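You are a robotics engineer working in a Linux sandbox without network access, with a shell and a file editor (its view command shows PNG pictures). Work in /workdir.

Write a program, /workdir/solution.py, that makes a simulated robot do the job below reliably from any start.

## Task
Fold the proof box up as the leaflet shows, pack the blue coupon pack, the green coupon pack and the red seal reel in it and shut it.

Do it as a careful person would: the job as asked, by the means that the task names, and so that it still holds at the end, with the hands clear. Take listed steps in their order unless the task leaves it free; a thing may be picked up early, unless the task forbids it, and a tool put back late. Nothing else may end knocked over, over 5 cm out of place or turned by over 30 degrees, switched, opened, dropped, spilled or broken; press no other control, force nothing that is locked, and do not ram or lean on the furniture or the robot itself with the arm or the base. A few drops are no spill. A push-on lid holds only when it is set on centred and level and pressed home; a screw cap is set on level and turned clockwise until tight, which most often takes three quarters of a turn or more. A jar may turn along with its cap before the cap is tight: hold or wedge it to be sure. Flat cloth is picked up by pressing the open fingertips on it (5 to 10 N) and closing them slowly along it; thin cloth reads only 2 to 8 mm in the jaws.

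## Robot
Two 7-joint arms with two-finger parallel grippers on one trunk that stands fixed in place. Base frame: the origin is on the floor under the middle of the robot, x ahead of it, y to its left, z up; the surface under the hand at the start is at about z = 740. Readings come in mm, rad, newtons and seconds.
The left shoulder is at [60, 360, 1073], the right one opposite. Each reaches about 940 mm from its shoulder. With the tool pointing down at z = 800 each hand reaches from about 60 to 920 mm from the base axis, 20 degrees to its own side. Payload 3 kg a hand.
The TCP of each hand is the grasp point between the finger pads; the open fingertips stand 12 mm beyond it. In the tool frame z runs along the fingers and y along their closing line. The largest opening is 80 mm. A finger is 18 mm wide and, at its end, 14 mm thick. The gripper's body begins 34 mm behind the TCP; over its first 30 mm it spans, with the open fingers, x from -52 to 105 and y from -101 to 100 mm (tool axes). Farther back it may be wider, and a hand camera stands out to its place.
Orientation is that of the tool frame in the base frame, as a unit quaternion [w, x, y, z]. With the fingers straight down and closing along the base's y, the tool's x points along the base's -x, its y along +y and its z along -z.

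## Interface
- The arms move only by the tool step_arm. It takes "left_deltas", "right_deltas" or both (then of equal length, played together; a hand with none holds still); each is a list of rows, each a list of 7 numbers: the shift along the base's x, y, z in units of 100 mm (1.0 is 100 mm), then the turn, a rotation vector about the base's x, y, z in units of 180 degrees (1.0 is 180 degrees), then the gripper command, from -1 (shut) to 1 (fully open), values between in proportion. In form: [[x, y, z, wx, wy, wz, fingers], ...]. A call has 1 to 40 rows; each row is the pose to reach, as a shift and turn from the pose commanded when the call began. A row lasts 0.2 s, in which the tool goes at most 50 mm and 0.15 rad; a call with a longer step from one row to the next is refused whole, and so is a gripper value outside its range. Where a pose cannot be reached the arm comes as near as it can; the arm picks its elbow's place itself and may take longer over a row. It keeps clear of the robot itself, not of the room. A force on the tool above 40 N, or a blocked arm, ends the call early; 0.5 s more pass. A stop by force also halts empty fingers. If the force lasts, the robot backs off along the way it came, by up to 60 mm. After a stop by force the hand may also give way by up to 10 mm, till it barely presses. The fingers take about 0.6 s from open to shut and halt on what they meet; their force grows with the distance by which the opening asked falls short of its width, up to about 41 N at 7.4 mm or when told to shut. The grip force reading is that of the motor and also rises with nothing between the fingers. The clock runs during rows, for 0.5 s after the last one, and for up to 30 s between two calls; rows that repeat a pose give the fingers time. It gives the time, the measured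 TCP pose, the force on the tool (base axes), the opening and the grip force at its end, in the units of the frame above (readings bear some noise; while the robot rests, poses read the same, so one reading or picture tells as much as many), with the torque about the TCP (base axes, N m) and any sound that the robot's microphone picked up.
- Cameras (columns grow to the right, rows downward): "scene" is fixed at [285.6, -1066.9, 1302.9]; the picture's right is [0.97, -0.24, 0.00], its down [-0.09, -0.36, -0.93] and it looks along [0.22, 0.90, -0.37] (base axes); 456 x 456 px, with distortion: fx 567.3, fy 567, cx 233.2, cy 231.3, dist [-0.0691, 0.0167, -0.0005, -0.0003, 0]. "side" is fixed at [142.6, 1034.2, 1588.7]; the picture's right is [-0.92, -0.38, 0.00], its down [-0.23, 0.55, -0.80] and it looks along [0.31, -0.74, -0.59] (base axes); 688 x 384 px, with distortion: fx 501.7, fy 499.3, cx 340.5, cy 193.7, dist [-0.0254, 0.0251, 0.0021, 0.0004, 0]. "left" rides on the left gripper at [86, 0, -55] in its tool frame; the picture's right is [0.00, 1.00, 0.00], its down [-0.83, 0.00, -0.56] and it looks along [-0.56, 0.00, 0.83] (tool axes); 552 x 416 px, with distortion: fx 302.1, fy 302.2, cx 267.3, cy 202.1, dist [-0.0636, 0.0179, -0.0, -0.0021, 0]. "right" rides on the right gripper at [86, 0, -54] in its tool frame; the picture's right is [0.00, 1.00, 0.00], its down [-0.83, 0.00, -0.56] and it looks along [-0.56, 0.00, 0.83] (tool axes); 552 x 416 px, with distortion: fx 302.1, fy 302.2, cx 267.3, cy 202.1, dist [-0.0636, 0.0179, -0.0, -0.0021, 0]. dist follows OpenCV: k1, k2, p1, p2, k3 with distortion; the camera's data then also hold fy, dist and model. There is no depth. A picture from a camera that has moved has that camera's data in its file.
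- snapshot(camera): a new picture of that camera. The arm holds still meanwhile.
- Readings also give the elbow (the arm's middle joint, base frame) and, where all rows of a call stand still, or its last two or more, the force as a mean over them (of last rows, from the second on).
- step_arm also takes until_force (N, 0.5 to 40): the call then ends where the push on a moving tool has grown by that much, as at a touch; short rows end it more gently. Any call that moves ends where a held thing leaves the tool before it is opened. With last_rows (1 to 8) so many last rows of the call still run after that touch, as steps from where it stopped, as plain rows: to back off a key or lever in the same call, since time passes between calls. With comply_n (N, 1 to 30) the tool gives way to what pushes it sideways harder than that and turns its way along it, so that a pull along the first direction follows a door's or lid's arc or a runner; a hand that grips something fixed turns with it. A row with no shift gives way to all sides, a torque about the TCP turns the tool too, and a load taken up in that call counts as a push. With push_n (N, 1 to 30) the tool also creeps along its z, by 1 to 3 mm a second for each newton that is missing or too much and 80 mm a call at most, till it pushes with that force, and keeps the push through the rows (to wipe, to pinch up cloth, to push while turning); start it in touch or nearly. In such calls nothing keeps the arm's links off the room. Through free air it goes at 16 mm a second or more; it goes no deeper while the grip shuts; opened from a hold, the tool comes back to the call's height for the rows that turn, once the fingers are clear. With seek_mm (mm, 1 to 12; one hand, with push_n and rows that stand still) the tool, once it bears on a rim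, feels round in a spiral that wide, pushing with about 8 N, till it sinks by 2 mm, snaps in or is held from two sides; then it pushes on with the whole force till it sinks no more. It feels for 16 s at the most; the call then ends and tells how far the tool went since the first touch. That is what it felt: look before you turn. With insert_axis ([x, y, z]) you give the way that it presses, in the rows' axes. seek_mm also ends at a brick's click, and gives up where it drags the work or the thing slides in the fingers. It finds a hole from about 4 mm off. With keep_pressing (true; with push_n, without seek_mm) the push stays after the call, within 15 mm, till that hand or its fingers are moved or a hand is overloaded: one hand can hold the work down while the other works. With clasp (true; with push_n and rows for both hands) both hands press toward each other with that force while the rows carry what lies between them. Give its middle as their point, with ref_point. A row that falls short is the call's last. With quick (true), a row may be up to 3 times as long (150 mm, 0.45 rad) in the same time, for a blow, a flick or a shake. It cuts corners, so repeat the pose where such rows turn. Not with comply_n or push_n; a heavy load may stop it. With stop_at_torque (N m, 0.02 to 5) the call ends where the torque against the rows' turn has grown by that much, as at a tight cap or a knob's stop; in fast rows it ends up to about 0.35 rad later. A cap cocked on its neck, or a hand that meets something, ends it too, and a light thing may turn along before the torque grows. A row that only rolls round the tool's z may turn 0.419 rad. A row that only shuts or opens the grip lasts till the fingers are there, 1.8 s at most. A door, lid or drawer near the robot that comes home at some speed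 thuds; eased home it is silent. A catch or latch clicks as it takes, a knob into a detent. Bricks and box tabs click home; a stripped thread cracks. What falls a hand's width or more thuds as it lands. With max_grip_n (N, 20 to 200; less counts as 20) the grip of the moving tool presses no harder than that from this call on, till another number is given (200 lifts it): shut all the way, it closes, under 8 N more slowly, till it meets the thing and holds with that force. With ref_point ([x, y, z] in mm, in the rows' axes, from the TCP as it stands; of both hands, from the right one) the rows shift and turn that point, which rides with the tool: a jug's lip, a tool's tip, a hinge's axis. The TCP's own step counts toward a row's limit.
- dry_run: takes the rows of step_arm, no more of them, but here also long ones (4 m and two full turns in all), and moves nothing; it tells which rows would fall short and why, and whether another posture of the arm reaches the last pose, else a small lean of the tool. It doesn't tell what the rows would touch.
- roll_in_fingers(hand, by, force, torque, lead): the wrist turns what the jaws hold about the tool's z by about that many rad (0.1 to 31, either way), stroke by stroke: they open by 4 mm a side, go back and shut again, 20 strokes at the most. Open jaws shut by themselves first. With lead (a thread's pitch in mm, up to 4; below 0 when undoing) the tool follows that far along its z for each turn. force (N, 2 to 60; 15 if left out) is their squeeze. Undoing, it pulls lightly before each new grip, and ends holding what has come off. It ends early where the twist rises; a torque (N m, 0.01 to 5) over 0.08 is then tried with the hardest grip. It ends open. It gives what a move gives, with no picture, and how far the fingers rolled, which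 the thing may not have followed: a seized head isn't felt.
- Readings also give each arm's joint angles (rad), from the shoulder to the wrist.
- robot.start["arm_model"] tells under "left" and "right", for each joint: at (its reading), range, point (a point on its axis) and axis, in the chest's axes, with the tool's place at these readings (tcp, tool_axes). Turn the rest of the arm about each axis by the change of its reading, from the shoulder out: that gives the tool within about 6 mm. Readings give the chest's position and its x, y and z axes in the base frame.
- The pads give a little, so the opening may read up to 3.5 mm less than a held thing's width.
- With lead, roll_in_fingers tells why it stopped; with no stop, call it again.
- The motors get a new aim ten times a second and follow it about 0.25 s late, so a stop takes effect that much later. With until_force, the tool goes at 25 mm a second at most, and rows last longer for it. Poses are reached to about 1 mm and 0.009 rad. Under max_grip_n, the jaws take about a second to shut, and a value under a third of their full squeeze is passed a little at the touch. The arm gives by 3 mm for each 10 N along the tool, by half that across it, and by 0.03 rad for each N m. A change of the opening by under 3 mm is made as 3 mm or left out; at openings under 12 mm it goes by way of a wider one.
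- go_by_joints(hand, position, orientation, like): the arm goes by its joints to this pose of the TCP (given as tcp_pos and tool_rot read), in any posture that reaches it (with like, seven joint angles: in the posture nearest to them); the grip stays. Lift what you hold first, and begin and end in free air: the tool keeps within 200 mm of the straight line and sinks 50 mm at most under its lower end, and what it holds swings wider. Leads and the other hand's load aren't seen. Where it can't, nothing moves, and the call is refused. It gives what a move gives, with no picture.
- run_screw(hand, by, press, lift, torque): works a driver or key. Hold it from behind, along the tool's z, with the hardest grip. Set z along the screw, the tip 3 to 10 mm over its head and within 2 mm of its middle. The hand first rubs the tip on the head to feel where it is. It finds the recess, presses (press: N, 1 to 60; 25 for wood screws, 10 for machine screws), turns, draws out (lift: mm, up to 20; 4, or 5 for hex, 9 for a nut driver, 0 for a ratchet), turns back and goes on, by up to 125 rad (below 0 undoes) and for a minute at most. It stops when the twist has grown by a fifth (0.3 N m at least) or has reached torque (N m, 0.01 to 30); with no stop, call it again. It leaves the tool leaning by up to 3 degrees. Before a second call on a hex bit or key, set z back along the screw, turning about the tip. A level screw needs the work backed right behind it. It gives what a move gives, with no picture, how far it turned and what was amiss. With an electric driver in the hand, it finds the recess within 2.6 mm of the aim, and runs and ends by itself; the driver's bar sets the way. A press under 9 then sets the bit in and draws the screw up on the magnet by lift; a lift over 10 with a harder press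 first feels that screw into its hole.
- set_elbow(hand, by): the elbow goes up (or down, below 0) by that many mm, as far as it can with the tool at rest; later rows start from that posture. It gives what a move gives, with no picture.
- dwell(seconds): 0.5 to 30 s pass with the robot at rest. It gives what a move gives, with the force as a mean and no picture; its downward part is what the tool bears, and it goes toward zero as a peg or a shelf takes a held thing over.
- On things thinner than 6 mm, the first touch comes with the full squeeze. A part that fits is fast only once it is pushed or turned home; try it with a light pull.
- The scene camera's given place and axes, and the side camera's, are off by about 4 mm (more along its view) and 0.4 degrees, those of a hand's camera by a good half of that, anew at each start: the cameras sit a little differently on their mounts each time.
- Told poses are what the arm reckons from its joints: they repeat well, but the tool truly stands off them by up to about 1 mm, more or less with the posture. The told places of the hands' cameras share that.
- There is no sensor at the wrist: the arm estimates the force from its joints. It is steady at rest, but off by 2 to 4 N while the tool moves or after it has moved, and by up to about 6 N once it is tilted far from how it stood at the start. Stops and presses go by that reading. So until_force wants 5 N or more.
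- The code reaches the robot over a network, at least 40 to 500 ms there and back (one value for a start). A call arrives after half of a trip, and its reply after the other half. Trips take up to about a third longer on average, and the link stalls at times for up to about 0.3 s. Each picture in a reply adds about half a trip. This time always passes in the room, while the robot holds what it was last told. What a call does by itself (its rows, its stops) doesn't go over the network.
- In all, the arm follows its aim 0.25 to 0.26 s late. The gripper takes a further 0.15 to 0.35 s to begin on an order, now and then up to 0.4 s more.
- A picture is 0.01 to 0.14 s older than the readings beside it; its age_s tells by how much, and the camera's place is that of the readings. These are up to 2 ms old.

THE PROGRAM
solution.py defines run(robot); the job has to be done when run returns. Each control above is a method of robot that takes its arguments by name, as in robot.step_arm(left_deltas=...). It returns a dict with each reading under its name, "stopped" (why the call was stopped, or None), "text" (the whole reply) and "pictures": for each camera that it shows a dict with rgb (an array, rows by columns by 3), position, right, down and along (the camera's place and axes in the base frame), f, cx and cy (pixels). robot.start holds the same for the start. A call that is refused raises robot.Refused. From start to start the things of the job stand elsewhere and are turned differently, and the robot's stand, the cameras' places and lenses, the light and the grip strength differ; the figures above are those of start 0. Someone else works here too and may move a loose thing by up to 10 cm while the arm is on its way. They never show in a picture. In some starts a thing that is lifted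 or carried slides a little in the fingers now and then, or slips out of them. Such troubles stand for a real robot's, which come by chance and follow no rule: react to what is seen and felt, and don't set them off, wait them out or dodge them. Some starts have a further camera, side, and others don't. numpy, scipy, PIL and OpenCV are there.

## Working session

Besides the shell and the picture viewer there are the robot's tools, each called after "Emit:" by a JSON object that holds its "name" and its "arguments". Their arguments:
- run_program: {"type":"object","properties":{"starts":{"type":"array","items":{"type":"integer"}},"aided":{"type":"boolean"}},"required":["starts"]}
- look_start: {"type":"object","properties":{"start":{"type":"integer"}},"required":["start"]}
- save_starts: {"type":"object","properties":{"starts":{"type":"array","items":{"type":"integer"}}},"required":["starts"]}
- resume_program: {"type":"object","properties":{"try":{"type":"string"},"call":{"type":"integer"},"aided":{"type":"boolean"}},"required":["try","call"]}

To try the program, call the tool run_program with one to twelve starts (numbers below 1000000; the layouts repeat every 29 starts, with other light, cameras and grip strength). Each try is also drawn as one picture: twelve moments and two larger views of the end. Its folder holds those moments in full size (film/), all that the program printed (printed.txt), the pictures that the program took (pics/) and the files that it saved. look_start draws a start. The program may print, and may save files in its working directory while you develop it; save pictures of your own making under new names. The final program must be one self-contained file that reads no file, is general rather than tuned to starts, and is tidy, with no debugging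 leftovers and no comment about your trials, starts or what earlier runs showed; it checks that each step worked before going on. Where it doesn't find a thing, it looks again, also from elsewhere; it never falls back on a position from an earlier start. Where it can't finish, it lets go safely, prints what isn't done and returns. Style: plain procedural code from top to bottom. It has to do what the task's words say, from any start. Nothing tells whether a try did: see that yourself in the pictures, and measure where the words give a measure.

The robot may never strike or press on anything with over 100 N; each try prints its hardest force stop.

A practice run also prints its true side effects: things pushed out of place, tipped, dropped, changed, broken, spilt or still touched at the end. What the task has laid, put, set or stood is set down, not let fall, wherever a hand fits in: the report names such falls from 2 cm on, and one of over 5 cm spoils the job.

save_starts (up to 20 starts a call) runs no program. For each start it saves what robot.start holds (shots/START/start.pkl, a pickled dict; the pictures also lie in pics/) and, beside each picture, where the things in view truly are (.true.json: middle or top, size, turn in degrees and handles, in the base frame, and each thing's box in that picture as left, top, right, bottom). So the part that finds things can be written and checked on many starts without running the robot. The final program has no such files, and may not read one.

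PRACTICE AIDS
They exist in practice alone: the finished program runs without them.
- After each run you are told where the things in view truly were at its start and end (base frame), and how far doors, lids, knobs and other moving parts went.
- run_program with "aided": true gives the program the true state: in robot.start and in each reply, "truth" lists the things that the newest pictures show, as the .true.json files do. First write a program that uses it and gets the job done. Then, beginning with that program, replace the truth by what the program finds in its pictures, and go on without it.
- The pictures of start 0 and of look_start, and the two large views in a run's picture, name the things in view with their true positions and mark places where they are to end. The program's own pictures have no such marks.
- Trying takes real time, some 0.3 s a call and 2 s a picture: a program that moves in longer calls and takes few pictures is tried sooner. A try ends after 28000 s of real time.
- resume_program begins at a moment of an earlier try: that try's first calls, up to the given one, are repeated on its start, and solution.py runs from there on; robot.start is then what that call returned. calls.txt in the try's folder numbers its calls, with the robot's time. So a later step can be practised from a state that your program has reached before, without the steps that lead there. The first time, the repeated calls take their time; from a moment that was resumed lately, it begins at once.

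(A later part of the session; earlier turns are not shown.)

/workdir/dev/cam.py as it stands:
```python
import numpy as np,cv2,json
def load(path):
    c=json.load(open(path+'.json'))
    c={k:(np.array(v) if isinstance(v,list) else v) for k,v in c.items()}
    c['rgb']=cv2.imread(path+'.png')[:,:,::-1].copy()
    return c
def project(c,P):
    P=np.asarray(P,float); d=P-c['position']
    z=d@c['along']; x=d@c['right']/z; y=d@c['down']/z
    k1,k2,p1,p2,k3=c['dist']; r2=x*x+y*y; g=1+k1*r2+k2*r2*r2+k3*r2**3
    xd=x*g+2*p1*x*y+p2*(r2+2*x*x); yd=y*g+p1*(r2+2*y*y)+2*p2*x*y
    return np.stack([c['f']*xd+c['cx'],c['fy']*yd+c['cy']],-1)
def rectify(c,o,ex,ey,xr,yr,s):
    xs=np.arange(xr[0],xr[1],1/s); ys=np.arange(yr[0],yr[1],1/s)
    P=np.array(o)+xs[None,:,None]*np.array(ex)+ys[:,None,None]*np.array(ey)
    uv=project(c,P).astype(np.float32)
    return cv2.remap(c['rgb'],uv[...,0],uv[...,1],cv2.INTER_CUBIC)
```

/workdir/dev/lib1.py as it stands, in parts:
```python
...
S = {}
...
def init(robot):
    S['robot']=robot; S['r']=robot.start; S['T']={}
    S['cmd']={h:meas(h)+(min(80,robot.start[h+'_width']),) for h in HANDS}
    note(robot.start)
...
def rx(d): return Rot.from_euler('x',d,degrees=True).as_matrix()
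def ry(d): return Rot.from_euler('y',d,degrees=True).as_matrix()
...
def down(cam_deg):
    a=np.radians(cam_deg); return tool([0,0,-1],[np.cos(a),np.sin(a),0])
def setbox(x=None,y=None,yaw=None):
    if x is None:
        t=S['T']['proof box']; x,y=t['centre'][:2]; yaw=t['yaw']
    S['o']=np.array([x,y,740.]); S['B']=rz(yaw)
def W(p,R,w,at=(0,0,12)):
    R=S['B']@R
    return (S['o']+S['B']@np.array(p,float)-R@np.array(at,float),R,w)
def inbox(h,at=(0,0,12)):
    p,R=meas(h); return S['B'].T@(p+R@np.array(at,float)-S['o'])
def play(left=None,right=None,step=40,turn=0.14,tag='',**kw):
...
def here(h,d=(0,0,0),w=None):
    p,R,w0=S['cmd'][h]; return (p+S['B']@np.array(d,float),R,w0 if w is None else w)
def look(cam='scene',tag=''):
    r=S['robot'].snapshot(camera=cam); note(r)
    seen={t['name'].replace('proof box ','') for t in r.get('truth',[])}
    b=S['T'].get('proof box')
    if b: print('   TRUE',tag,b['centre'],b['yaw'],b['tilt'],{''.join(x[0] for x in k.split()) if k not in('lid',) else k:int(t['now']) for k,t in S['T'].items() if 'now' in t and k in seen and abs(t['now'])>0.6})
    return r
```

Emit:
{"name": "run_program", "arguments": {"starts": [22], "aided": true}}

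```text
start 22: the program ran to its end; ended at 46 s after 43 calls; force stops 1, the hardest at 40 N; side effects: proof box is still touched; picture: runs/012_start22/film.png
truly, at the start (base frame, mm): proof box middle [510.0, -61.0, 741.0], turned 1.0 degrees; blue coupon pack middle [430.0, 335.0, 750.0], turned 130.0 degrees; proof box inside top [510.0, -59.0, 743.0], turned 1.0 degrees; green coupon pack middle [722.0, 280.0, 750.0], turned 160.0 degrees; red seal reel middle [462.0, -420.0, 751.0], turned 150.0 degrees; leaflet middle [796.0, -174.0, 873.0], turned -97.0 degrees; proof box right front ear middle [627.0, -172.0, 741.0], turned to -0.0 degrees (shut 90.0, open 0.0); proof box inner wall middle [512.0, -226.0, 741.0], turned to 0.0 degrees (shut 90.0, open 0.0); proof box wall top middle [512.0, -199.0, 741.0], turned to -0.0 degrees (shut 90.0, open 0.0); proof box front wall middle [511.0, -172.0, 741.0], turned to -0.0 degrees (shut 90.0, open 0.0); proof box lid flap middle [506.0, 256.0, 741.0], turned to 0.0 degrees (shut 90.0, open 0.0); proof box lid middle [507.0, 155.0, 741.0], turned to 0.0 degrees (shut 90.0, open 0.0); proof box right side middle [626.0, -60.0, 741.0], turned to 0.0 degrees (shut 90.0, open 0.0); proof box left lid wing middle [402.0, 157.0, 741.0], turned to 0.0 degrees (shut 90.0, open 0.0); proof box left front ear middle [396.0, -175.0, 741.0], turned to -0.0 degrees (shut 90.0, open 0.0); proof box right lid wing middle [613.0, 160.0, 741.0], turned to 0.0 degrees (shut 90.0, open 0.0)
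truly, at the end (base frame, mm): proof box middle [518.0, -61.0, 741.0], turned 1.0 degrees; blue coupon pack middle [430.0, 335.0, 750.0], turned 130.0 degrees; proof box inside top [518.0, -59.0, 743.0], turned 1.0 degrees; green coupon pack middle [722.0, 280.0, 750.0], turned 160.0 degrees; red seal reel middle [462.0, -420.0, 751.0], turned 150.0 degrees; proof box left side middle [402.0, -64.0, 742.0], turned to 1.3 degrees (shut 90.0, open 0.0); proof box back wall middle [515.0, 50.0, 741.0], turned to 0.0 degrees (shut 90.0, open 0.0); proof box right side middle [633.0, -58.0, 742.0], turned to 0.1 degrees (shut 90.0, open 0.0); proof box left back ear middle [400.0, 47.0, 742.0], turned to 0.1 degrees (shut 90.0, open 0.0); proof box right back ear middle [630.0, 52.0, 742.0], turned to 0.1 degrees (shut 90.0, open 0.0); proof box left front ear middle [405.0, -176.0, 742.0], turned to 0.0 degrees (shut 90.0, open 0.0); proof box front wall middle [520.0, -172.0, 742.0], turned to 0.0 degrees (shut 90.0, open 0.0); proof box right front ear middle [636.0, -171.0, 742.0], turned to -0.0 degrees (shut 90.0, open 0.0); proof box wall top middle [521.0, -199.0, 742.0], turned to -0.0 degrees (shut 90.0, open 0.0); proof box lid middle [513.0, 155.0, 741.0], turned to -0.0 degrees (shut 90.0, open 0.0); proof box right lid wing middle [618.0, 161.0, 742.0], turned to 0.0 degrees (shut 90.0, open 0.0)
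truly, parts that move: proof box right front ear turns from 90 (shut) to 0 (open) degrees: -0 at the start, -0 to -0 on the way, -0 at the end; proof box inner wall turns from 90 (shut) to 0 (open) degrees: 0 at the start, 0 to 0 on the way, 0 at the end; proof box wall top turns from 90 (shut) to 0 (open) degrees: -0 at the start, -0 to -0 on the way, -0 at the end; proof box front wall turns from 90 (shut) to 0 (open) degrees: -0 at the start, -0 to -0 on the way, 0 at the end; proof box lid flap turns from 90 (shut) to 0 (open) degrees: 0 at the start, 0 to 0 on the way, 0 at the end; proof box lid turns from 90 (shut) to 0 (open) degrees: 0 at the start, -0.1 to 0 on the way, -0 at the end; proof box right side turns from 90 (shut) to 0 (open) degrees: 0 at the start, 0 to 0.1 on the way, 0.1 at the end; proof box left lid wing turns from 90 (shut) to 0 (open) degrees: 0 at the start, 0 to 0 on the way, 0 at the end
[15] edge r tip [-147.2    8.9    1.1] err [-8.2 -1.1  0.1] rot 0.3 F [ 0.   0.8 -0.2] w 19.9 TOUCH
4 5 (1, 2, 3, 4, 5, 6, 8, 10)
[16] pre r tip [-145.8   10.2    0.6] err [-2.7  0.2 -0.4] rot 0.2 F [-5.5 -1.2  2.3] w 20.1 
[19] up r tip [-145.4   10.7    6.9] err [-2.8  0.7 -1.7] rot 0.2 F [-5.9 -0.3 -0.9] w 19.9 
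   TRUE  [512.0, -61.0, 741.0] 1.0 0 {'ls': 6}
   TRUE rel [512.0, -61.0, 741.0] 1.0 0 {}
4 2 (1, 2, 3, 4, 5, 6, 8, 10)
[24] up r tip [-144.9   10.8    7.4] err [-2.3  0.8 -1.2] rot 0.2 F [-6.5  0.8 -3.1] w 19.9 
   TRUE  [513.0, -61.0, 741.0] 1.0 0 {'ls': 6}
   TRUE rel [513.0, -61.0, 741.0] 1.0 0 {}
4 5 (3, 8, 10)
[28] pre r tip [-144.9   10.5    0.4] err [-1.7  0.5 -0.6] rot 0.4 F [-0.  -0.2 -1. ] w 19.9 stopped in row 3 (right hand): the force on the tool passed its limit at 40 N (the readings are from after the stop); the commanded pose is now the measured one
[30] up r tip [-142.6   10.1    8.7] err [-0.   0.2  0.1] rot 0.2 F [ 0.6  0.2 -0.6] w 19.9 
   TRUE  [515.0, -61.0, 741.0] 1.0 0 {'ls': 1}
   TRUE rel [515.0, -61.0, 741.0] 1.0 0 {'ls': 1}
6 5 (3, 8, 10)
[34] pre r tip [-141.3    9.6    0.4] err [-0.1 -0.4 -0.6] rot 0.3 F [-1.3  0.9 -1.7] w 19.9 
[36] up r tip [-140.2    9.5    8.2] err [ 0.4 -0.5 -0.1] rot 0.3 F [0.8 1.9 0.1] w 19.9 
   TRUE  [517.0, -61.0, 741.0] 1.0 0 {'ls': 1}
   TRUE rel [518.0, -61.0, 741.0] 1.0 0 {'ls': 1}
2.5 5 (1, 2, 3, 4, 5, 6, 8, 10)
[40] pre r tip [-144.2    9.7    1.1] err [ 0.5 -0.2  0.1] rot 0.3 F [-1.   1.4 -1. ] w 19.9 
[43] up r tip [-143.8   10.4    8.8] err [ 0.3  0.5 -0.1] rot 0.3 F [-0.1  0.8  0.3] w 19.9 
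   TRUE  [518.0, -61.0, 741.0] 1.0 0 {'ls': 1}
   TRUE rel [518.0, -61.0, 741.0] 1.0 0 {'ls': 1}
```

```bash
cd /workdir; cat > dev/e1.py <<'EOF'
def run(robot):
    init(robot); setbox(510,-61,0.75); S['v']=0
    RL=rx(-40)@down(-90)
    RR=ry(1)@down(180)
    play(left=W([40,100,150],down(-150),80),right=W([-150,0,100],RR,20))
    play(left=W([40,30,100],RL,80))
    play(left=W([40,30,15],RL,80))
    play(left=W([40,30,-5],RL,80),until_force=8)
    r=play(left=[here('left')]*3,push_n=30,keep_pressing=True,insert_axis=[0,0,-1])
    Y=20; w=20; at=(-9,0,12); pre=7
    play(right=W([-145,Y,8],RR,w,at))
    play(right=W([-145,Y,-5],RR,w,at),until_force=6)
    z=inbox('right',at)[2]+0.8
    play(right=W([-145,Y,z],RR,w,at))
    play(right=W([-130,Y,z],RR,w,at),until_force=7,tag='edge')
    x=inbox('right',at)[0]
    def arc(a,r=48-pre): return W([x+48-r*np.cos(np.radians(a)),Y,z+r*np.sin(np.radians(a))],RR,w,at)
    play(right=[arc(0,46),arc(0,44),arc(0,42),arc(0),arc(1)],tag='pre')
    play(right=[arc(a) for a in (3,6,10,15,22,30,38,45)],tag='up'); look('right')
    play(right=here('right',[-20,0,5])); look('right','rel')
    RR=ry(-15)@down(180)
    def P(a,r=36):
        a=np.radians(a); return W([-(91.5+r*np.cos(a)+1.5*np.sin(a)),Y,1.5+r*np.sin(a)-1.5*np.cos(a)],RR,w,at)
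    play(right=W([-160,Y,30],RR,w,at))
    play(right=W([-160,Y,8],RR,w,at))
    a0=S['T']['left side']['now']
    if a0<8: return
    def E(a,drop=10):
        a=np.radians(a); return W([-(91.5+48*np.cos(a)+1.5*np.sin(a))+drop*0.27,Y,max(6,1.5+48*np.sin(a)-1.5*np.cos(a)-drop)],RR,w,at)
    def Q(a): return E(a) if a<=75 else P(a)
    for top in (60,90,90,105,120,135):
        a0=S['T']['left side']['now']
        play(right=[Q(a) for a in list(np.arange(a0-3,top,8))+[top]],tag='go'); look('right','held')
        play(right=[Q(a) for a in np.arange(top,top-50,-10)]+[Q(top-50)]); look('right','rel')
    play(right=here('right',[-20,0,10]))
    robot.dwell(seconds=5); look('right');robot.dwell(seconds=20); look('right'); look('scene')
EOF
cat dev/lib1.py dev/e1.py > solution.py
```

```text
(no output)
```

Emit:
{"name": "run_program", "arguments": {"starts": [22], "aided": true}}

```text
start 22: the program ran to its end; ended at 20 s after 16 calls; force stops 1, the hardest at 40 N; side effects: proof box is still touched; picture: runs/013_start22/film.png
truly, at the start (base frame, mm): proof box middle [510.0, -61.0, 741.0], turned 1.0 degrees; blue coupon pack middle [430.0, 335.0, 750.0], turned 130.0 degrees; proof box inside top [510.0, -59.0, 743.0], turned 1.0 degrees; green coupon pack middle [722.0, 280.0, 750.0], turned 160.0 degrees; red seal reel middle [462.0, -420.0, 751.0], turned 150.0 degrees; leaflet middle [796.0, -174.0, 873.0], turned -97.0 degrees; proof box right front ear middle [627.0, -172.0, 741.0], turned to -0.0 degrees (shut 90.0, open 0.0); proof box inner wall middle [512.0, -226.0, 741.0], turned to 0.0 degrees (shut 90.0, open 0.0); proof box wall top middle [512.0, -199.0, 741.0], turned to -0.0 degrees (shut 90.0, open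 0.0); proof box front wall middle [511.0, -172.0, 741.0], turned to -0.0 degrees (shut 90.0, open 0.0); proof box lid flap middle [506.0, 256.0, 741.0], turned to 0.0 degrees (shut 90.0, open 0.0); proof box lid middle [507.0, 155.0, 741.0], turned to 0.0 degrees (shut 90.0, open 0.0); proof box right side middle [626.0, -60.0, 741.0], turned to 0.0 degrees (shut 90.0, open 0.0); proof box left lid wing middle [402.0, 157.0, 741.0], turned to 0.0 degrees (shut 90.0, open 0.0); proof box left front ear middle [396.0, -175.0, 741.0], turned to -0.0 degrees (shut 90.0, open 0.0); proof box right lid wing middle [613.0, 160.0, 741.0], turned to 0.0 degrees (shut 90.0, open 0.0)
truly, at the end (base frame, mm): proof box middle [526.0, -60.0, 741.0], turned 1.0 degrees; blue coupon pack middle [430.0, 335.0, 750.0], turned 130.0 degrees; proof box inside top [526.0, -58.0, 743.0], turned 1.0 degrees; green coupon pack middle [722.0, 280.0, 750.0], turned 160.0 degrees; red seal reel middle [462.0, -420.0, 751.0], turned 150.0 degrees; proof box left side middle [410.0, -62.0, 742.0], turned to 1.3 degrees (shut 90.0, open 0.0); proof box back wall middle [524.0, 51.0, 741.0], turned to 0.0 degrees (shut 90.0, open 0.0); proof box right side middle [642.0, -57.0, 742.0], turned to 0.1 degrees (shut 90.0, open 0.0); proof box left back ear middle [408.0, 48.0, 742.0], turned to 0.1 degrees (shut 90.0, open 0.0); proof box right back ear middle [639.0, 53.0, 742.0], turned to 0.1 degrees (shut 90.0, open 0.0); proof box front wall middle [528.0, -170.0, 742.0], turned to 0.1 degrees (shut 90.0, open 0.0); proof box left front ear middle [413.0, -174.0, 742.0], turned to 0.0 degrees (shut 90.0, open 0.0); proof box right front ear middle [644.0, -170.0, 742.0], turned to 0.0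 degrees (shut 90.0, open 0.0); proof box wall top middle [529.0, -198.0, 742.0], turned to 0.0 degrees (shut 90.0, open 0.0); proof box lid middle [522.0, 157.0, 741.0], turned to -0.0 degrees (shut 90.0, open 0.0); proof box right lid wing middle [627.0, 162.0, 742.0], turned to 0.0 degrees (shut 90.0, open 0.0)
truly, parts that move: proof box right front ear turns from 90 (shut) to 0 (open) degrees: -0 at the start, -0 to -0 on the way, 0 at the end; proof box inner wall turns from 90 (shut) to 0 (open) degrees: 0 at the start, 0 to 0 on the way, 0 at the end; proof box wall top turns from 90 (shut) to 0 (open) degrees: -0 at the start, -0 to -0 on the way, 0 at the end; proof box front wall turns from 90 (shut) to 0 (open) degrees: -0 at the start, -0 to 0.1 on the way, 0.1 at the end; proof box lid flap turns from 90 (shut) to 0 (open) degrees: 0 at the start, 0 to 0 on the way, 0 at the end; proof box lid turns from 90 (shut) to 0 (open) degrees: 0 at the start, -0.1 to 0 on the way, -0 at the end; proof box right side turns from 90 (shut) to 0 (open) degrees: 0 at the start, 0 to 0.1 on the way, 0.1 at the end; proof box left lid wing turns from 90 (shut) to 0 (open) degrees: 0 at the start, 0 to 0 on the way, 0 at the end
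[11]  r tip [-154.5   19.4    0.7] err [-0.5 -0.6  5.5] rot 0.1 F [-0.4  1.3 -1.8] w 19.9 stopped in row 1 (right hand): the force on the tool passed its limit at 40 N (the readings are from after the stop); the commanded pose is now the measured one
[13] edge r tip [-139.5   20.3    0.9] err [-0.5  0.3 -0.6] rot 0.2 F [-2.1  1.  -1.7] w 19.9 
[15] pre r tip [-132.3   20.7    1.8] err [ 0.2  0.6 -0.4] rot 0.1 F [-1.1  2.   0.4] w 19.9 
[17] up r tip [-120.7   20.6   30.1] err [-0.2  0.6 -0.4] rot 0.1 F [-2.2  0.7 -1. ] w 19.9 
   TRUE  [526.0, -59.0, 741.0] 1.0 0 {'ls': 1}
   TRUE rel [526.0, -59.0, 741.0] 1.0 0 {'ls': 1}
```

```bash
cd /workdir; python3 - <<'EOF'
s=open('dev/e1.py').read()
s=s.replace("""    r=play(left=[here('left')]*3,push_n=30,keep_pressing=True,insert_axis=[0,0,-1])
""","")
s=s.replace("""    play(right=W([-145,Y,8],RR,w,at))
    play(right=W([-145,Y,-5],RR,w,at),until_force=6)
""","""    play(right=W([-145,Y,10],RR,w,at)); play(right=W([-145,Y,4],RR,w,at),step=2)
    play(right=W([-145,Y,-5],RR,w,at),until_force=6,step=1.5,tag='table')
""")
s=s.replace("""    play(right=W([-130,Y,z],RR,w,at),until_force=7,tag='edge')
""","""    r=play(left=[here('left')]*3,push_n=30,keep_pressing=True,insert_axis=[0,0,-1])
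    play(right=W([-130,Y,z],RR,w,at),until_force=7,tag='edge',step=2)
""")
open('dev/e1.py','w').write(s)
EOF
cat dev/lib1.py dev/e1.py > solution.py
```

```text
(no output)
```

Emit:
{"name": "run_program", "arguments": {"starts": [22], "aided": true}}

```text
start 22: the program ran to its end; ended at 78 s after 47 calls; force stops 0; side effects: proof box is still touched; proof box right side is still touched; picture: runs/014_start22/film.png
truly, at the start (base frame, mm): proof box middle [510.0, -61.0, 741.0], turned 1.0 degrees; blue coupon pack middle [430.0, 335.0, 750.0], turned 130.0 degrees; proof box inside top [510.0, -59.0, 743.0], turned 1.0 degrees; green coupon pack middle [722.0, 280.0, 750.0], turned 160.0 degrees; red seal reel middle [462.0, -420.0, 751.0], turned 150.0 degrees; leaflet middle [796.0, -174.0, 873.0], turned -97.0 degrees; proof box right front ear middle [627.0, -172.0, 741.0], turned to -0.0 degrees (shut 90.0, open 0.0); proof box inner wall middle [512.0, -226.0, 741.0], turned to 0.0 degrees (shut 90.0, open 0.0); proof box wall top middle [512.0, -199.0, 741.0], turned to -0.0 degrees (shut 90.0, open 0.0); proof box front wall middle [511.0, -172.0, 741.0], turned to -0.0 degrees (shut 90.0, open 0.0); proof box lid flap middle [506.0, 256.0, 741.0], turned to 0.0 degrees (shut 90.0, open 0.0); proof box lid middle [507.0, 155.0, 741.0], turned to 0.0 degrees (shut 90.0, open 0.0); proof box right side middle [626.0, -60.0, 741.0], turned to 0.0 degrees (shut 90.0, open 0.0); proof box left lid wing middle [402.0, 157.0, 741.0], turned to 0.0 degrees (shut 90.0, open 0.0); proof box left front ear middle [396.0, -175.0, 741.0], turned to -0.0 degrees (shut 90.0, open 0.0); proof box right lid wing middle [613.0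, 160.0, 741.0], turned to 0.0 degrees (shut 90.0, open 0.0)
truly, at the end (base frame, mm): proof box middle [516.0, -61.0, 741.0], turned 1.0 degrees; blue coupon pack middle [430.0, 335.0, 750.0], turned 130.0 degrees; proof box inside top [515.0, -59.0, 743.0], turned 1.0 degrees; green coupon pack middle [722.0, 280.0, 750.0], turned 160.0 degrees; red seal reel middle [462.0, -420.0, 751.0], turned 150.0 degrees; proof box left side middle [414.0, -63.0, 763.0], turned to 64.8 degrees (shut 90.0, open 0.0); proof box back wall middle [514.0, 50.0, 741.0], turned to 0.2 degrees (shut 90.0, open 0.0); proof box right side middle [631.0, -59.0, 742.0], turned to 0.1 degrees (shut 90.0, open 0.0); proof box left back ear middle [412.0, 47.0, 763.0], turned to 0.1 degrees (shut 90.0, open 0.0); proof box right back ear middle [629.0, 51.0, 742.0], turned to 0.2 degrees (shut 90.0, open 0.0); proof box left front ear middle [416.0, -175.0, 763.0], turned to -0.0 degrees (shut 90.0, open 0.0); proof box front wall middle [517.0, -172.0, 741.0], turned to -0.0 degrees (shut 90.0, open 0.0); proof box right front ear middle [633.0, -171.0, 742.0], turned to -0.0 degrees (shut 90.0, open 0.0); proof box wall top middle [518.0, -199.0, 742.0], turned to -0.0 degrees (shut 90.0, open 0.0); proof box lid middle [512.0, 155.0, 742.0], turned to -0.2 degrees (shut 90.0, open 0.0); proof box right lid wing middle [617.0, 160.0, 742.0], turned to 0.0 degrees (shut 90.0, open 0.0)
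truly, parts that move: proof box right front ear turns from 90 (shut) to 0 (open) degrees: -0 at the start, -0 to -0 on the way, -0 at the end; proof box inner wall turns from 90 (shut) to 0 (open) degrees: 0 at the start, 0 to 0 on the way, 0 at the end; proof box wall top turns from 90 (shut) to 0 (open) degrees: -0 at the start, -0 to -0 on the way, -0 at the end; proof box front wall turns from 90 (shut) to 0 (open) degrees: -0 at the start, -0 to -0 on the way, -0 at the end; proof box lid flap turns from 90 (shut) to 0 (open) degrees: 0 at the start, 0 to 0 on the way, 0 at the end; proof box lid turns from 90 (shut) to 0 (open) degrees: 0 at the start, -0.2 to 0 on the way, -0.2 at the end; proof box right side turns from 90 (shut) to 0 (open) degrees: 0 at the start, 0 to 0.1 on the way, 0.1 at the end; proof box left lid wing turns from 90 (shut) to 0 (open) degrees: 0 at the start, 0 to 0 on the way, 0 at the end
[12] table r tip [-154.4   20.1    0.5] err [-0.5  0.1  5.3] rot 0.2 F [-0.1  1.4 -0.3] w 19.9 TOUCH
[16] edge r tip [-146.5   20.4    1.7] err [-7.5  0.4  0.4] rot 0.1 F [-0.4 -0.1 -0.8] w 19.9 TOUCH
[17] pre r tip [-143.6   19.8    0.9] err [-4.1 -0.2 -1.1] rot 0.5 F [-13.5   2.    1.4] w 19.9 
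[19] up r tip [-132.9   19.5   30.3] err [-5.3 -0.5 -0. ] rot 0.7 F [-13.8   0.3   3. ] w 19.9 
   TRUE  [516.0, -61.0, 741.0] 1.0 0 {'ls': 35}
   TRUE rel [516.0, -61.0, 741.0] 1.0 0 {'ls': 12}
[25] go r tip [-125.5   20.2   30.7] err [-2.6  0.2  0.7] rot 0.2 F [-10.9   1.4   1. ] w 19.9 
   TRUE held [516.0, -61.0, 741.0] 1.0 0 {'ls': 49}
   TRUE rel [516.0, -61.0, 741.0] 1.0 0 {'ls': 22}
[30] go r tip [-102.9   19.9   35. ] err [-1.1 -0.1 -0.2] rot 0.2 F [-5.8  1.4 -0.2] w 19.9 
   TRUE held [516.0, -61.0, 741.0] 1.0 0 {'ls': 78}
   TRUE rel [516.0, -61.0, 741.0] 1.0 0 {'ls': 38}
[34] go r tip [-102.    19.8   35.2] err [-0.3 -0.2  0. ] rot 0.2 F [-4.1  2.6 -1.4] w 19.9 
   TRUE held [516.0, -61.0, 741.0] 1.0 0 {'ls': 79}
   TRUE rel [516.0, -61.0, 741.0] 1.0 0 {'ls': 40}
[39] go r tip [-93.4  20.2  35.1] err [-1.1  0.2  0.8] rot 0.2 F [-5.   2.2 -0.2] w 20.1 
   TRUE held [516.0, -61.0, 741.0] 1.0 0 {'ls': 93}
   TRUE rel [516.0, -61.0, 741.0] 1.0 0 {'ls': 48}
[44] go r tip [-83.9  20.1  32.1] err [-0.4  0.   1. ] rot 0.2 F [-6.5  3.6  0.3] w 20.1 
   TRUE held [516.0, -61.0, 741.0] 1.0 0 {'ls': 110}
   TRUE rel [516.0, -61.0, 741.0] 1.0 0 {'ls': 64}
[48] go r tip [-75.4  20.3  27.1] err [0.4 0.2 1.4] rot 0.2 F [-3.7  1.6  4.5] w 20.1 
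   TRUE held [516.0, -61.0, 741.0] 1.0 0 {'ls': 127}
   TRUE rel [516.0, -61.0, 741.0] 1.0 0 {'ls': 77}
   TRUE  [516.0, -61.0, 741.0] 1.0 0 {'ls': 64}
   TRUE  [516.0, -61.0, 741.0] 1.0 0 {'ls': 64}
   TRUE  [516.0, -61.0, 741.0] 1.0 0 {'ls': 64}
```

```bash
cd /workdir; tail -9 runs/014_start22/calls.txt; cat > dev/e1.py <<'EOF'
def run(robot):
    init(robot); setbox(515.5,-61,0.75); S['v']=0
    RR=rx(15)@ry(-15)@down(180); Y=-50; w=0; at=(-9,0,12)
    def P(a,r=38):
        a=np.radians(a); return W([-(91.5+r*np.cos(a)+1.5*np.sin(a)),Y,1.5+r*np.sin(a)-1.5*np.cos(a)],RR,w,at)
    play(right=W([-140,Y,45],RR,w,at))
    for top in (140,150,160,170,180):
        play(right=[P(a) for a in list(np.arange(70,top,10))+[top,top]],tag='go'); look('right','held')
        play(right=[P(a) for a in np.arange(top,60,-15)]+[P(60)]); look('right','rel')
    play(right=here('right',[-20,0,10]))
    robot.dwell(seconds=5); look('right');robot.dwell(seconds=20); look('right'); look('scene')
EOF
cat dev/lib1.py dev/e1.py > solution.py
```

```text
39 48.6 s snapshot
40 50.5 s step_arm
41 50.5 s snapshot
42 51.4 s step_arm
43 57.0 s dwell
44 57.1 s snapshot
45 77.8 s dwell
46 77.9 s snapshot
47 78.0 s snapshot
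```

Emit:
{"name": "resume_program", "arguments": {"try": "runs/014_start22", "call": 42, "aided": true}}

```text
start 22: the program ran to its end; ended at 106 s after 27 calls; force stops 3, the hardest at 46 N; side effects: proof box is still touched; proof box left side is still touched; picture: runs/015_start22/film.png
truly, at the start (base frame, mm): proof box middle [510.0, -61.0, 741.0], turned 1.0 degrees; blue coupon pack middle [430.0, 335.0, 750.0], turned 130.0 degrees; proof box inside top [510.0, -59.0, 743.0], turned 1.0 degrees; green coupon pack middle [722.0, 280.0, 750.0], turned 160.0 degrees; red seal reel middle [462.0, -420.0, 751.0], turned 150.0 degrees; leaflet middle [796.0, -174.0, 873.0], turned -97.0 degrees; proof box right front ear middle [627.0, -172.0, 741.0], turned to -0.0 degrees (shut 90.0, open 0.0); proof box inner wall middle [512.0, -226.0, 741.0], turned to 0.0 degrees (shut 90.0, open 0.0); proof box wall top middle [512.0, -199.0, 741.0], turned to -0.0 degrees (shut 90.0, open 0.0); proof box front wall middle [511.0, -172.0, 741.0], turned to -0.0 degrees (shut 90.0, open 0.0); proof box lid flap middle [506.0, 256.0, 741.0], turned to 0.0 degrees (shut 90.0, open 0.0); proof box lid middle [507.0, 155.0, 741.0], turned to 0.0 degrees (shut 90.0, open 0.0); proof box right side middle [626.0, -60.0, 741.0], turned to 0.0 degrees (shut 90.0, open 0.0); proof box left lid wing middle [402.0, 157.0, 741.0], turned to 0.0 degrees (shut 90.0, open 0.0); proof box left front ear middle [396.0, -175.0, 741.0], turned to -0.0 degrees (shut 90.0, open 0.0); proof box right lid wing middle [613.0, 160.0, 741.0], turned to 0.0 degrees (shut 90.0, open 0.0)
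truly, at the end (base frame, mm): proof box middle [525.0, -60.0, 741.0], turned 3.0 degrees; blue coupon pack middle [430.0, 335.0, 750.0], turned 130.0 degrees; proof box inside top [524.0, -58.0, 743.0], turned 3.0 degrees; green coupon pack middle [722.0, 280.0, 750.0], turned 160.0 degrees; red seal reel middle [462.0, -420.0, 751.0], turned 150.0 degrees; proof box left side middle [438.0, -65.0, 765.0], turned to 101.3 degrees (shut 90.0, open 0.0); proof box left front ear middle [439.0, -177.0, 766.0], turned to -10.0 degrees (shut 90.0, open 0.0); proof box back wall middle [519.0, 51.0, 741.0], turned to 0.0 degrees (shut 90.0, open 0.0); proof box right side middle [640.0, -54.0, 742.0], turned to 0.1 degrees (shut 90.0, open 0.0); proof box right back ear middle [634.0, 56.0, 742.0], turned to 0.1 degrees (shut 90.0, open 0.0); proof box front wall middle [530.0, -171.0, 742.0], turned to 0.1 degrees (shut 90.0, open 0.0); proof box wall top middle [532.0, -198.0, 742.0], turned to -0.0 degrees (shut 90.0, open 0.0); proof box left back ear middle [427.0, 45.0, 766.0], turned to -11.8 degrees (shut 90.0, open 0.0); proof box inner wall middle [533.0, -225.0, 742.0], turned to -0.0 degrees (shut 90.0, open 0.0); proof box right front ear middle [646.0, -166.0, 742.0], turned to 0.0 degrees (shut 90.0, open 0.0); proof box lid middle [513.0, 156.0, 741.0], turned to -0.0 degrees (shut 90.0, open 0.0)
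truly, parts that move: proof box right front ear turns from 90 (shut) to 0 (open) degrees: -0 at the start, -0 to -0 on the way, 0 at the end; proof box inner wall turns from 90 (shut) to 0 (open) degrees: 0 at the start, 0 to 0 on the way, -0 at the end; proof box wall top turns from 90 (shut) to 0 (open) degrees: -0 at the start, -0 to -0 on the way, -0 at the end; proof box front wall turns from 90 (shut) to 0 (open) degrees: -0 at the start, -0 to 0.2 on the way, 0.1 at the end; proof box lid flap turns from 90 (shut) to 0 (open) degrees: 0 at the start, 0 to 0 on the way, 0 at the end; proof box lid turns from 90 (shut) to 0 (open) degrees: 0 at the start, -0.2 to 0 on the way, -0 at the end; proof box right side turns from 90 (shut) to 0 (open) degrees: 0 at the start, 0 to 0.1 on the way, 0.1 at the end; proof box left lid wing turns from 90 (shut) to 0 (open) degrees: 0 at the start, 0 to 0 on the way, 0 at the end
[55] go r tip [-74.5 -48.1  26.8] err [-2.4  1.3  2. ] rot 0.3 F [-7.5  1.6  2.6] w 0.0 
   TRUE held [516.0, -61.0, 741.0] 1.0 0 {'ls': 136, 'lbe': -3, 'lfe': -3}
   TRUE rel [516.0, -61.0, 741.0] 1.0 0 {'ls': 71, 'lbe': -1, 'lfe': -1}
[60] go r tip [-71.7 -48.8  23.2] err [-3.6  0.6  3.7] rot 0.3 F [-12.5  -0.6  10.7] w 0.0 
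   TRUE held [516.0, -61.0, 741.0] 1.0 0 {'ls': 142, 'lbe': -16, 'lfe': -16}
   TRUE rel [516.0, -61.0, 741.0] 1.0 0 {'ls': 77, 'lbe': -5, 'lfe': -5}
[65] go r tip [-69.5 -48.7  20.5] err [-4.5  0.6  6.8] rot 0.5 F [-14.8   2.5  17. ] w 0.0 
   TRUE held [516.0, -61.0, 741.0] 1.0 0 {'ls': 147, 'lbe': -29, 'lfe': -26}
   TRUE rel [516.0, -61.0, 741.0] 1.0 0 {'ls': 81, 'lbe': -11, 'lfe': -9}
[71] go r tip [-67.7 -48.9  22.5] err [-4.7  0.5 15.2] rot 0.7 F [-2.1  2.1  6. ] w 0.0 stopped in row 12 (right hand): the force on the tool passed its limit at 42 N (the readings are from after the stop); the commanded pose is now the measured one
   TRUE held [519.0, -61.0, 741.0] 1.0 0 {'ls': 144, 'lbe': -23, 'lfe': -22}
   TRUE rel [519.0, -61.0, 741.0] 1.0 0 {'ls': 84, 'lbe': -11, 'lfe': -9}
[77] go r tip [-67.1 -48.5  21.7] err [-5.   0.8 21. ] rot 0.6 F [-1.5  1.4  3.6] w 0.0 stopped in row 13 (right hand): the force on the tool passed its limit at 44 N (the readings are from after the stop); the commanded pose is now the measured one
   TRUE held [523.0, -60.0, 741.0] 2.0 0 {'ls': 142, 'lbe': -20, 'lfe': -20}
[78]  r tip [-64.5 -48.4  21.2] err [ 55.8   1.  -10.3] rot 1.0 F [-3.1 -0.2  7. ] w 0.0 stopped in row 2 (right hand): the force on the tool passed its limit at 46 N (the readings are from after the stop); the commanded pose is now the measured one
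   TRUE rel [524.0, -60.0, 741.0] 3.0 0 {'ls': 143, 'lbe': -21, 'lfe': -20}
   TRUE  [524.0, -60.0, 741.0] 3.0 0 {'ls': 101, 'lbe': -11, 'lfe': -10}
   TRUE  [525.0, -60.0, 741.0] 3.0 0 {'ls': 101, 'lbe': -11, 'lfe': -10}
   TRUE  [525.0, -60.0, 741.0] 3.0 0 {'ls': 101, 'lbe': -11, 'lfe': -10}
```

```bash
cd /workdir
cat > dev/e1.py <<'EOF'
def touch(h,wp,step=1.5,f=6,tag=''): return play(**{h:wp},until_force=f,step=step,tag=tag)
def press(h,n=30): play(**{h:[here(h)]*3},push_n=n,keep_pressing=True,insert_axis=[0,0,-1])
def run(robot):
    init(robot); setbox(510,-61,0.75); S['v']=0
    # flap: left hand works from +Y, right hand holds the lid
    RH=rx(40)@down(90)
    RR=rx(1)@down(90)
    play(right=W([0,-50,150],down(150),80),left=W([0,345,100],RR,0))
    play(right=W([0,170,100],RH,80)); play(right=W([0,170,13],RH,80)); touch('right',W([0,170,0],RH,80))
    X=10; w=0; at=(-9,0,12); pre=7
    play(left=W([X,342,10],RR,w,at)); play(left=W([X,342,4],RR,w,at),step=2)
    touch('left',W([X,342,-5],RR,w,at),tag='table')
    z=inbox('left',at)[2]+0.8
    play(left=W([X,342,z],RR,w,at))
    press('right')
    touch('left',W([X,325,z],RR,w,at),f=7,tag='edge',step=2)
    y=inbox('left',at)[1]
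    def arc(a,r=39-pre): return W([X,y-39+r*np.cos(np.radians(a)),z+r*np.sin(np.radians(a))],RR,w,at)
    play(left=[arc(0,37),arc(0,35),arc(0,33),arc(0),arc(1)],tag='pre')
    play(left=[arc(a) for a in (3,6,10,15,22,30,38,45,52,60)],tag='up'); look('left')
    play(left=here('left',[0,25,5])); look('left','rel')
    RR=rx(-15)@down(90); y0=y-39
    def P(a,r=30):
        a=np.radians(a); return W([X,y0+r*np.cos(a)+1.5*np.sin(a),1.5+r*np.sin(a)-1.5*np.cos(a)],RR,w,at)
    play(left=W([X,350,30],RR,w,at)); play(left=W([X,350,8],RR,w,at))
    def E(a,drop=10):
        a=np.radians(a); return W([X,y0+39*np.cos(a)+1.5*np.sin(a)-drop*0.27,max(6,1.5+39*np.sin(a)-1.5*np.cos(a)-drop)],RR,w,at)
    def Q(a): return E(a) if a<=75 else P(a)
    for top in (120,140,155,165,175,183):
        a0=S['T']['lid flap']['now']
        play(left=[Q(a) for a in list(np.arange(a0-3,top-15,10))+[top-15,top-10,top-6,top-3,top,top]],tag='go'); look('left','held')
        play(left=[Q(a) for a in np.arange(top,45,-15)]+[Q(45)]); look('left','rel')
EOF
cat dev/lib1.py dev/e1.py > solution.py
```

```text
(no output)
```

Emit:
{"name": "run_program", "arguments": {"starts": [22], "aided": true}}

```text
start 22: the program ran to its end; ended at 61 s after 41 calls; force stops 0; side effects: proof box lid is still touched; picture: runs/016_start22/film.png
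truly, at the start (base frame, mm): proof box middle [510.0, -61.0, 741.0], turned 1.0 degrees; blue coupon pack middle [430.0, 335.0, 750.0], turned 130.0 degrees; proof box inside top [510.0, -59.0, 743.0], turned 1.0 degrees; green coupon pack middle [722.0, 280.0, 750.0], turned 160.0 degrees; red seal reel middle [462.0, -420.0, 751.0], turned 150.0 degrees; leaflet middle [796.0, -174.0, 873.0], turned -97.0 degrees; proof box right front ear middle [627.0, -172.0, 741.0], turned to -0.0 degrees (shut 90.0, open 0.0); proof box inner wall middle [512.0, -226.0, 741.0], turned to 0.0 degrees (shut 90.0, open 0.0); proof box wall top middle [512.0, -199.0, 741.0], turned to -0.0 degrees (shut 90.0, open 0.0); proof box front wall middle [511.0, -172.0, 741.0], turned to -0.0 degrees (shut 90.0, open 0.0); proof box lid flap middle [506.0, 256.0, 741.0], turned to 0.0 degrees (shut 90.0, open 0.0); proof box lid middle [507.0, 155.0, 741.0], turned to 0.0 degrees (shut 90.0, open 0.0); proof box right side middle [626.0, -60.0, 741.0], turned to 0.0 degrees (shut 90.0, open 0.0); proof box left lid wing middle [402.0, 157.0, 741.0], turned to 0.0 degrees (shut 90.0, open 0.0); proof box left front ear middle [396.0, -175.0, 741.0], turned to -0.0 degrees (shut 90.0, open 0.0); proof box right lid wing middle [613.0, 160.0, 741.0], turned to 0.0 degrees (shut 90.0, open 0.0)
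truly, at the end (base frame, mm): proof box middle [512.0, -61.0, 742.0], turned 1.0 degrees; blue coupon pack middle [430.0, 335.0, 750.0], turned 130.0 degrees; proof box inside top [512.0, -59.0, 743.0], turned 1.0 degrees; green coupon pack middle [722.0, 280.0, 750.0], turned 160.0 degrees; red seal reel middle [462.0, -420.0, 751.0], turned 150.0 degrees; proof box lid flap middle [509.0, 233.0, 761.0], turned to 99.9 degrees (shut 90.0, open 0.0); proof box back wall middle [510.0, 50.0, 741.0], turned to -0.1 degrees (shut 90.0, open 0.0); proof box lid middle [509.0, 155.0, 741.0], turned to 0.1 degrees (shut 90.0, open 0.0); proof box left lid wing middle [404.0, 157.0, 742.0], turned to 0.4 degrees (shut 90.0, open 0.0); proof box right lid wing middle [615.0, 160.0, 742.0], turned to 0.4 degrees (shut 90.0, open 0.0); proof box left back ear middle [395.0, 48.0, 742.0], turned to 0.0 degrees (shut 90.0, open 0.0); proof box right back ear middle [626.0, 50.0, 742.0], turned to -0.0 degrees (shut 90.0, open 0.0); proof box left side middle [396.0, -62.0, 741.0], turned to 0.0 degrees (shut 90.0, open 0.0); proof box right side middle [627.0, -60.0, 742.0], turned to -0.0 degrees (shut 90.0, open 0.0); proof box front wall middle [513.0, -172.0, 742.0], turned to 0.0 degrees (shut 90.0, open 0.0); proof box left front ear middle [397.0, -175.0, 741.0], turned to 0.0 degrees (shut 90.0, open 0.0)
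truly, parts that move: proof box right front ear turns from 90 (shut) to 0 (open) degrees: -0 at the start, -0 to -0 on the way, 0 at the end; proof box inner wall turns from 90 (shut) to 0 (open) degrees: 0 at the start, 0 to 0 on the way, 0 at the end; proof box wall top turns from 90 (shut) to 0 (open) degrees: -0 at the start, -0 to -0 on the way, -0 at the end; proof box front wall turns from 90 (shut) to 0 (open) degrees: -0 at the start, -0 to -0 on the way, 0 at the end; proof box lid flap turns from 90 (shut) to 0 (open) degrees: 0 at the start, 0 to 172 on the way, 99.9 at the end; proof box lid turns from 90 (shut) to 0 (open) degrees: 0 at the start, 0 to 0.1 on the way, 0.1 at the end; proof box right side turns from 90 (shut) to 0 (open) degrees: 0 at the start, 0 to 0 on the way, -0 at the end; proof box left lid wing turns from 90 (shut) to 0 (open) degrees: 0 at the start, 0 to 0.4 on the way, 0.4 at the end
[12] table l tip [  9.8 350.8   0.5] err [-0.2 -0.2  5.3] rot 0.2 F [1.1 0.7 0.1] w 0.0 TOUCH
[16] edge l tip [  9.4 347.    1.8] err [-0.7 13.   0.5] rot 0.2 F [ 1.6 -0.6 -0.8] w 0.0 TOUCH
[18] pre l tip [ 10.5 346.6   1. ] err [ 0.5  6.5 -0.9] rot 0.4 F [ 2.  16.4 -0.5] w 0.0 
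[20] up l tip [ 10.9 328.9  33.8] err [0.9 4.9 4.8] rot 0.2 F [-3.8 16.  12.3] w 0.0 
   TRUE  [511.0, -61.0, 742.0] 1.0 0 {'lf': 55}
   TRUE rel [511.0, -61.0, 742.0] 1.0 0 {'lf': 24}
[28] go l tip [ 11.8 294.7  26.4] err [1.8 0.6 0.5] rot 0.1 F [1.  3.  0.9] w 0.0 
   TRUE held [511.0, -61.0, 742.0] 1.0 0 {'lf': 115}
   TRUE rel [511.0, -61.0, 742.0] 1.0 0 {'lf': 59}
[33] go l tip [ 11.5 285.5  19.4] err [ 1.5 -0.2 -0.2] rot 0.1 F [-0.9  2.9  3.3] w 0.0 
   TRUE held [511.0, -61.0, 742.0] 1.0 0 {'lf': 137}
   TRUE rel [511.0, -61.0, 742.0] 1.0 0 {'lf': 71}
[39] go l tip [ 11.4 281.7  13.9] err [1.4 0.5 0.7] rot 0.1 F [3.5 2.4 2.7] w 0.0 
   TRUE held [511.0, -61.0, 742.0] 1.0 0 {'lf': 152}
   TRUE rel [511.0, -61.0, 742.0] 1.0 0 {'lf': 81}
[45] go l tip [ 11.6 279.    8.9] err [ 1.6 -0.2  0.5] rot 0.1 F [2.3 0.7 2.7] w 0.0 
   TRUE held [511.0, -61.0, 742.0] 1.0 0 {'lf': 163}
   TRUE rel [511.0, -61.0, 742.0] 1.0 0 {'lf': 89}
[51] go l tip [ 11.6 278.6   6.8] err [1.6 0.6 3.5] rot 0.2 F [-1.1  1.7  8.8] w 0.0 
   TRUE held [511.0, -61.0, 742.0] 1.0 0 {'lf': 172}
   TRUE rel [511.0, -61.0, 742.0] 1.0 0 {'lf': 96}
[58] go l tip [ 11.7 278.4   6.5] err [1.7 0.7 7.4] rot 0.3 F [-3.7  2.  20.8] w 0.0 
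   TRUE held [512.0, -61.0, 742.0] 1.0 0 {'lf': 172}
   TRUE rel [512.0, -61.0, 742.0] 1.0 0 {'lf': 99}
```

```bash
cd /workdir; sed -n 18,22p runs/016_start22/calls.txt; cat >> dev/lib1.py <<'EOF'
def touch(h,wp,step=1.5,f=6,tag=''): return play(**{h:wp},until_force=f,step=step,tag=tag)
def press(h,n=30): play(**{h:[here(h)]*3},push_n=n,keep_pressing=True,insert_axis=[0,0,-1])
EOF
cat > dev/e1.py <<'EOF'
def run(robot):
    init(robot); setbox(510,-61,0.75); S['v']=0
    p=S['cmd']['left']
    for t in (0,3,10,30,30):
        if t: robot.dwell(seconds=t)
        look('left','held')
        play(left=here('left',[0,35,0]),step=12); look('left','rel %d'%t)
        play(left=p,step=12)
    play(left=here('left',[0,35,0]),step=12); robot.dwell(seconds=30); look('left')
    play(left=here('left',[0,0,200]),right=here('right',[0,0,150]))
    setbox(0,0,0); h='right'
    play(right=W([400,-200,150],down(130),0)); play(right=W([280,-270,100],down(180),0))
    e=[]
    for y in (-300,-220):
        play(right=W([290,y,20],down(180),0)); play(right=W([290,y,-6],down(180),0))
        touch(h,W([400,y,-6],down(180),0),step=3); e.append(inbox(h)[0]+9)
        play(right=here(h,[-20,0,0])); play(right=here(h,[0,0,30]))
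    a=np.degrees(np.arctan2(e[0]-e[1],80)); print(e,a)
    setbox(e[0],-300,a)
    for name,cam,w,ds in (('-x',180,0,(11,14,18,23,28,33,40,48)),('y0',-90,0,(16,19,23,28,40,60,80,92,98,103)),('y80',-90,80,(56,60,65,70)),('+x',0,0,(35,50,65,80,90,100))):
        R=down(cam); out=[]
        play(right=here(h,[0,0,40-inbox(h)[2]])); 
        if name=='+x': play(right=W([-50,0,40],down(-45),w))
        play(right=W([-ds[0],0,40],R,w)); z=0
        for d in ds:
            play(right=W([-d,0,z+6],R,w)); touch(h,W([-d,0,-135],R,w),step=2.5); p=inbox(h); z=p[2]; out.append((round(-p[0]),round(-z,1))); play(right=here(h,[0,0,6]))
        print(name,[(a,float(b)) for a,b in out])
EOF
cat dev/lib1.py dev/e1.py > solution.py
```

```text
18 27.8 s step_arm
19 27.9 s snapshot
20 29.8 s step_arm
21 29.9 s snapshot
22 33.1 s step_arm
```

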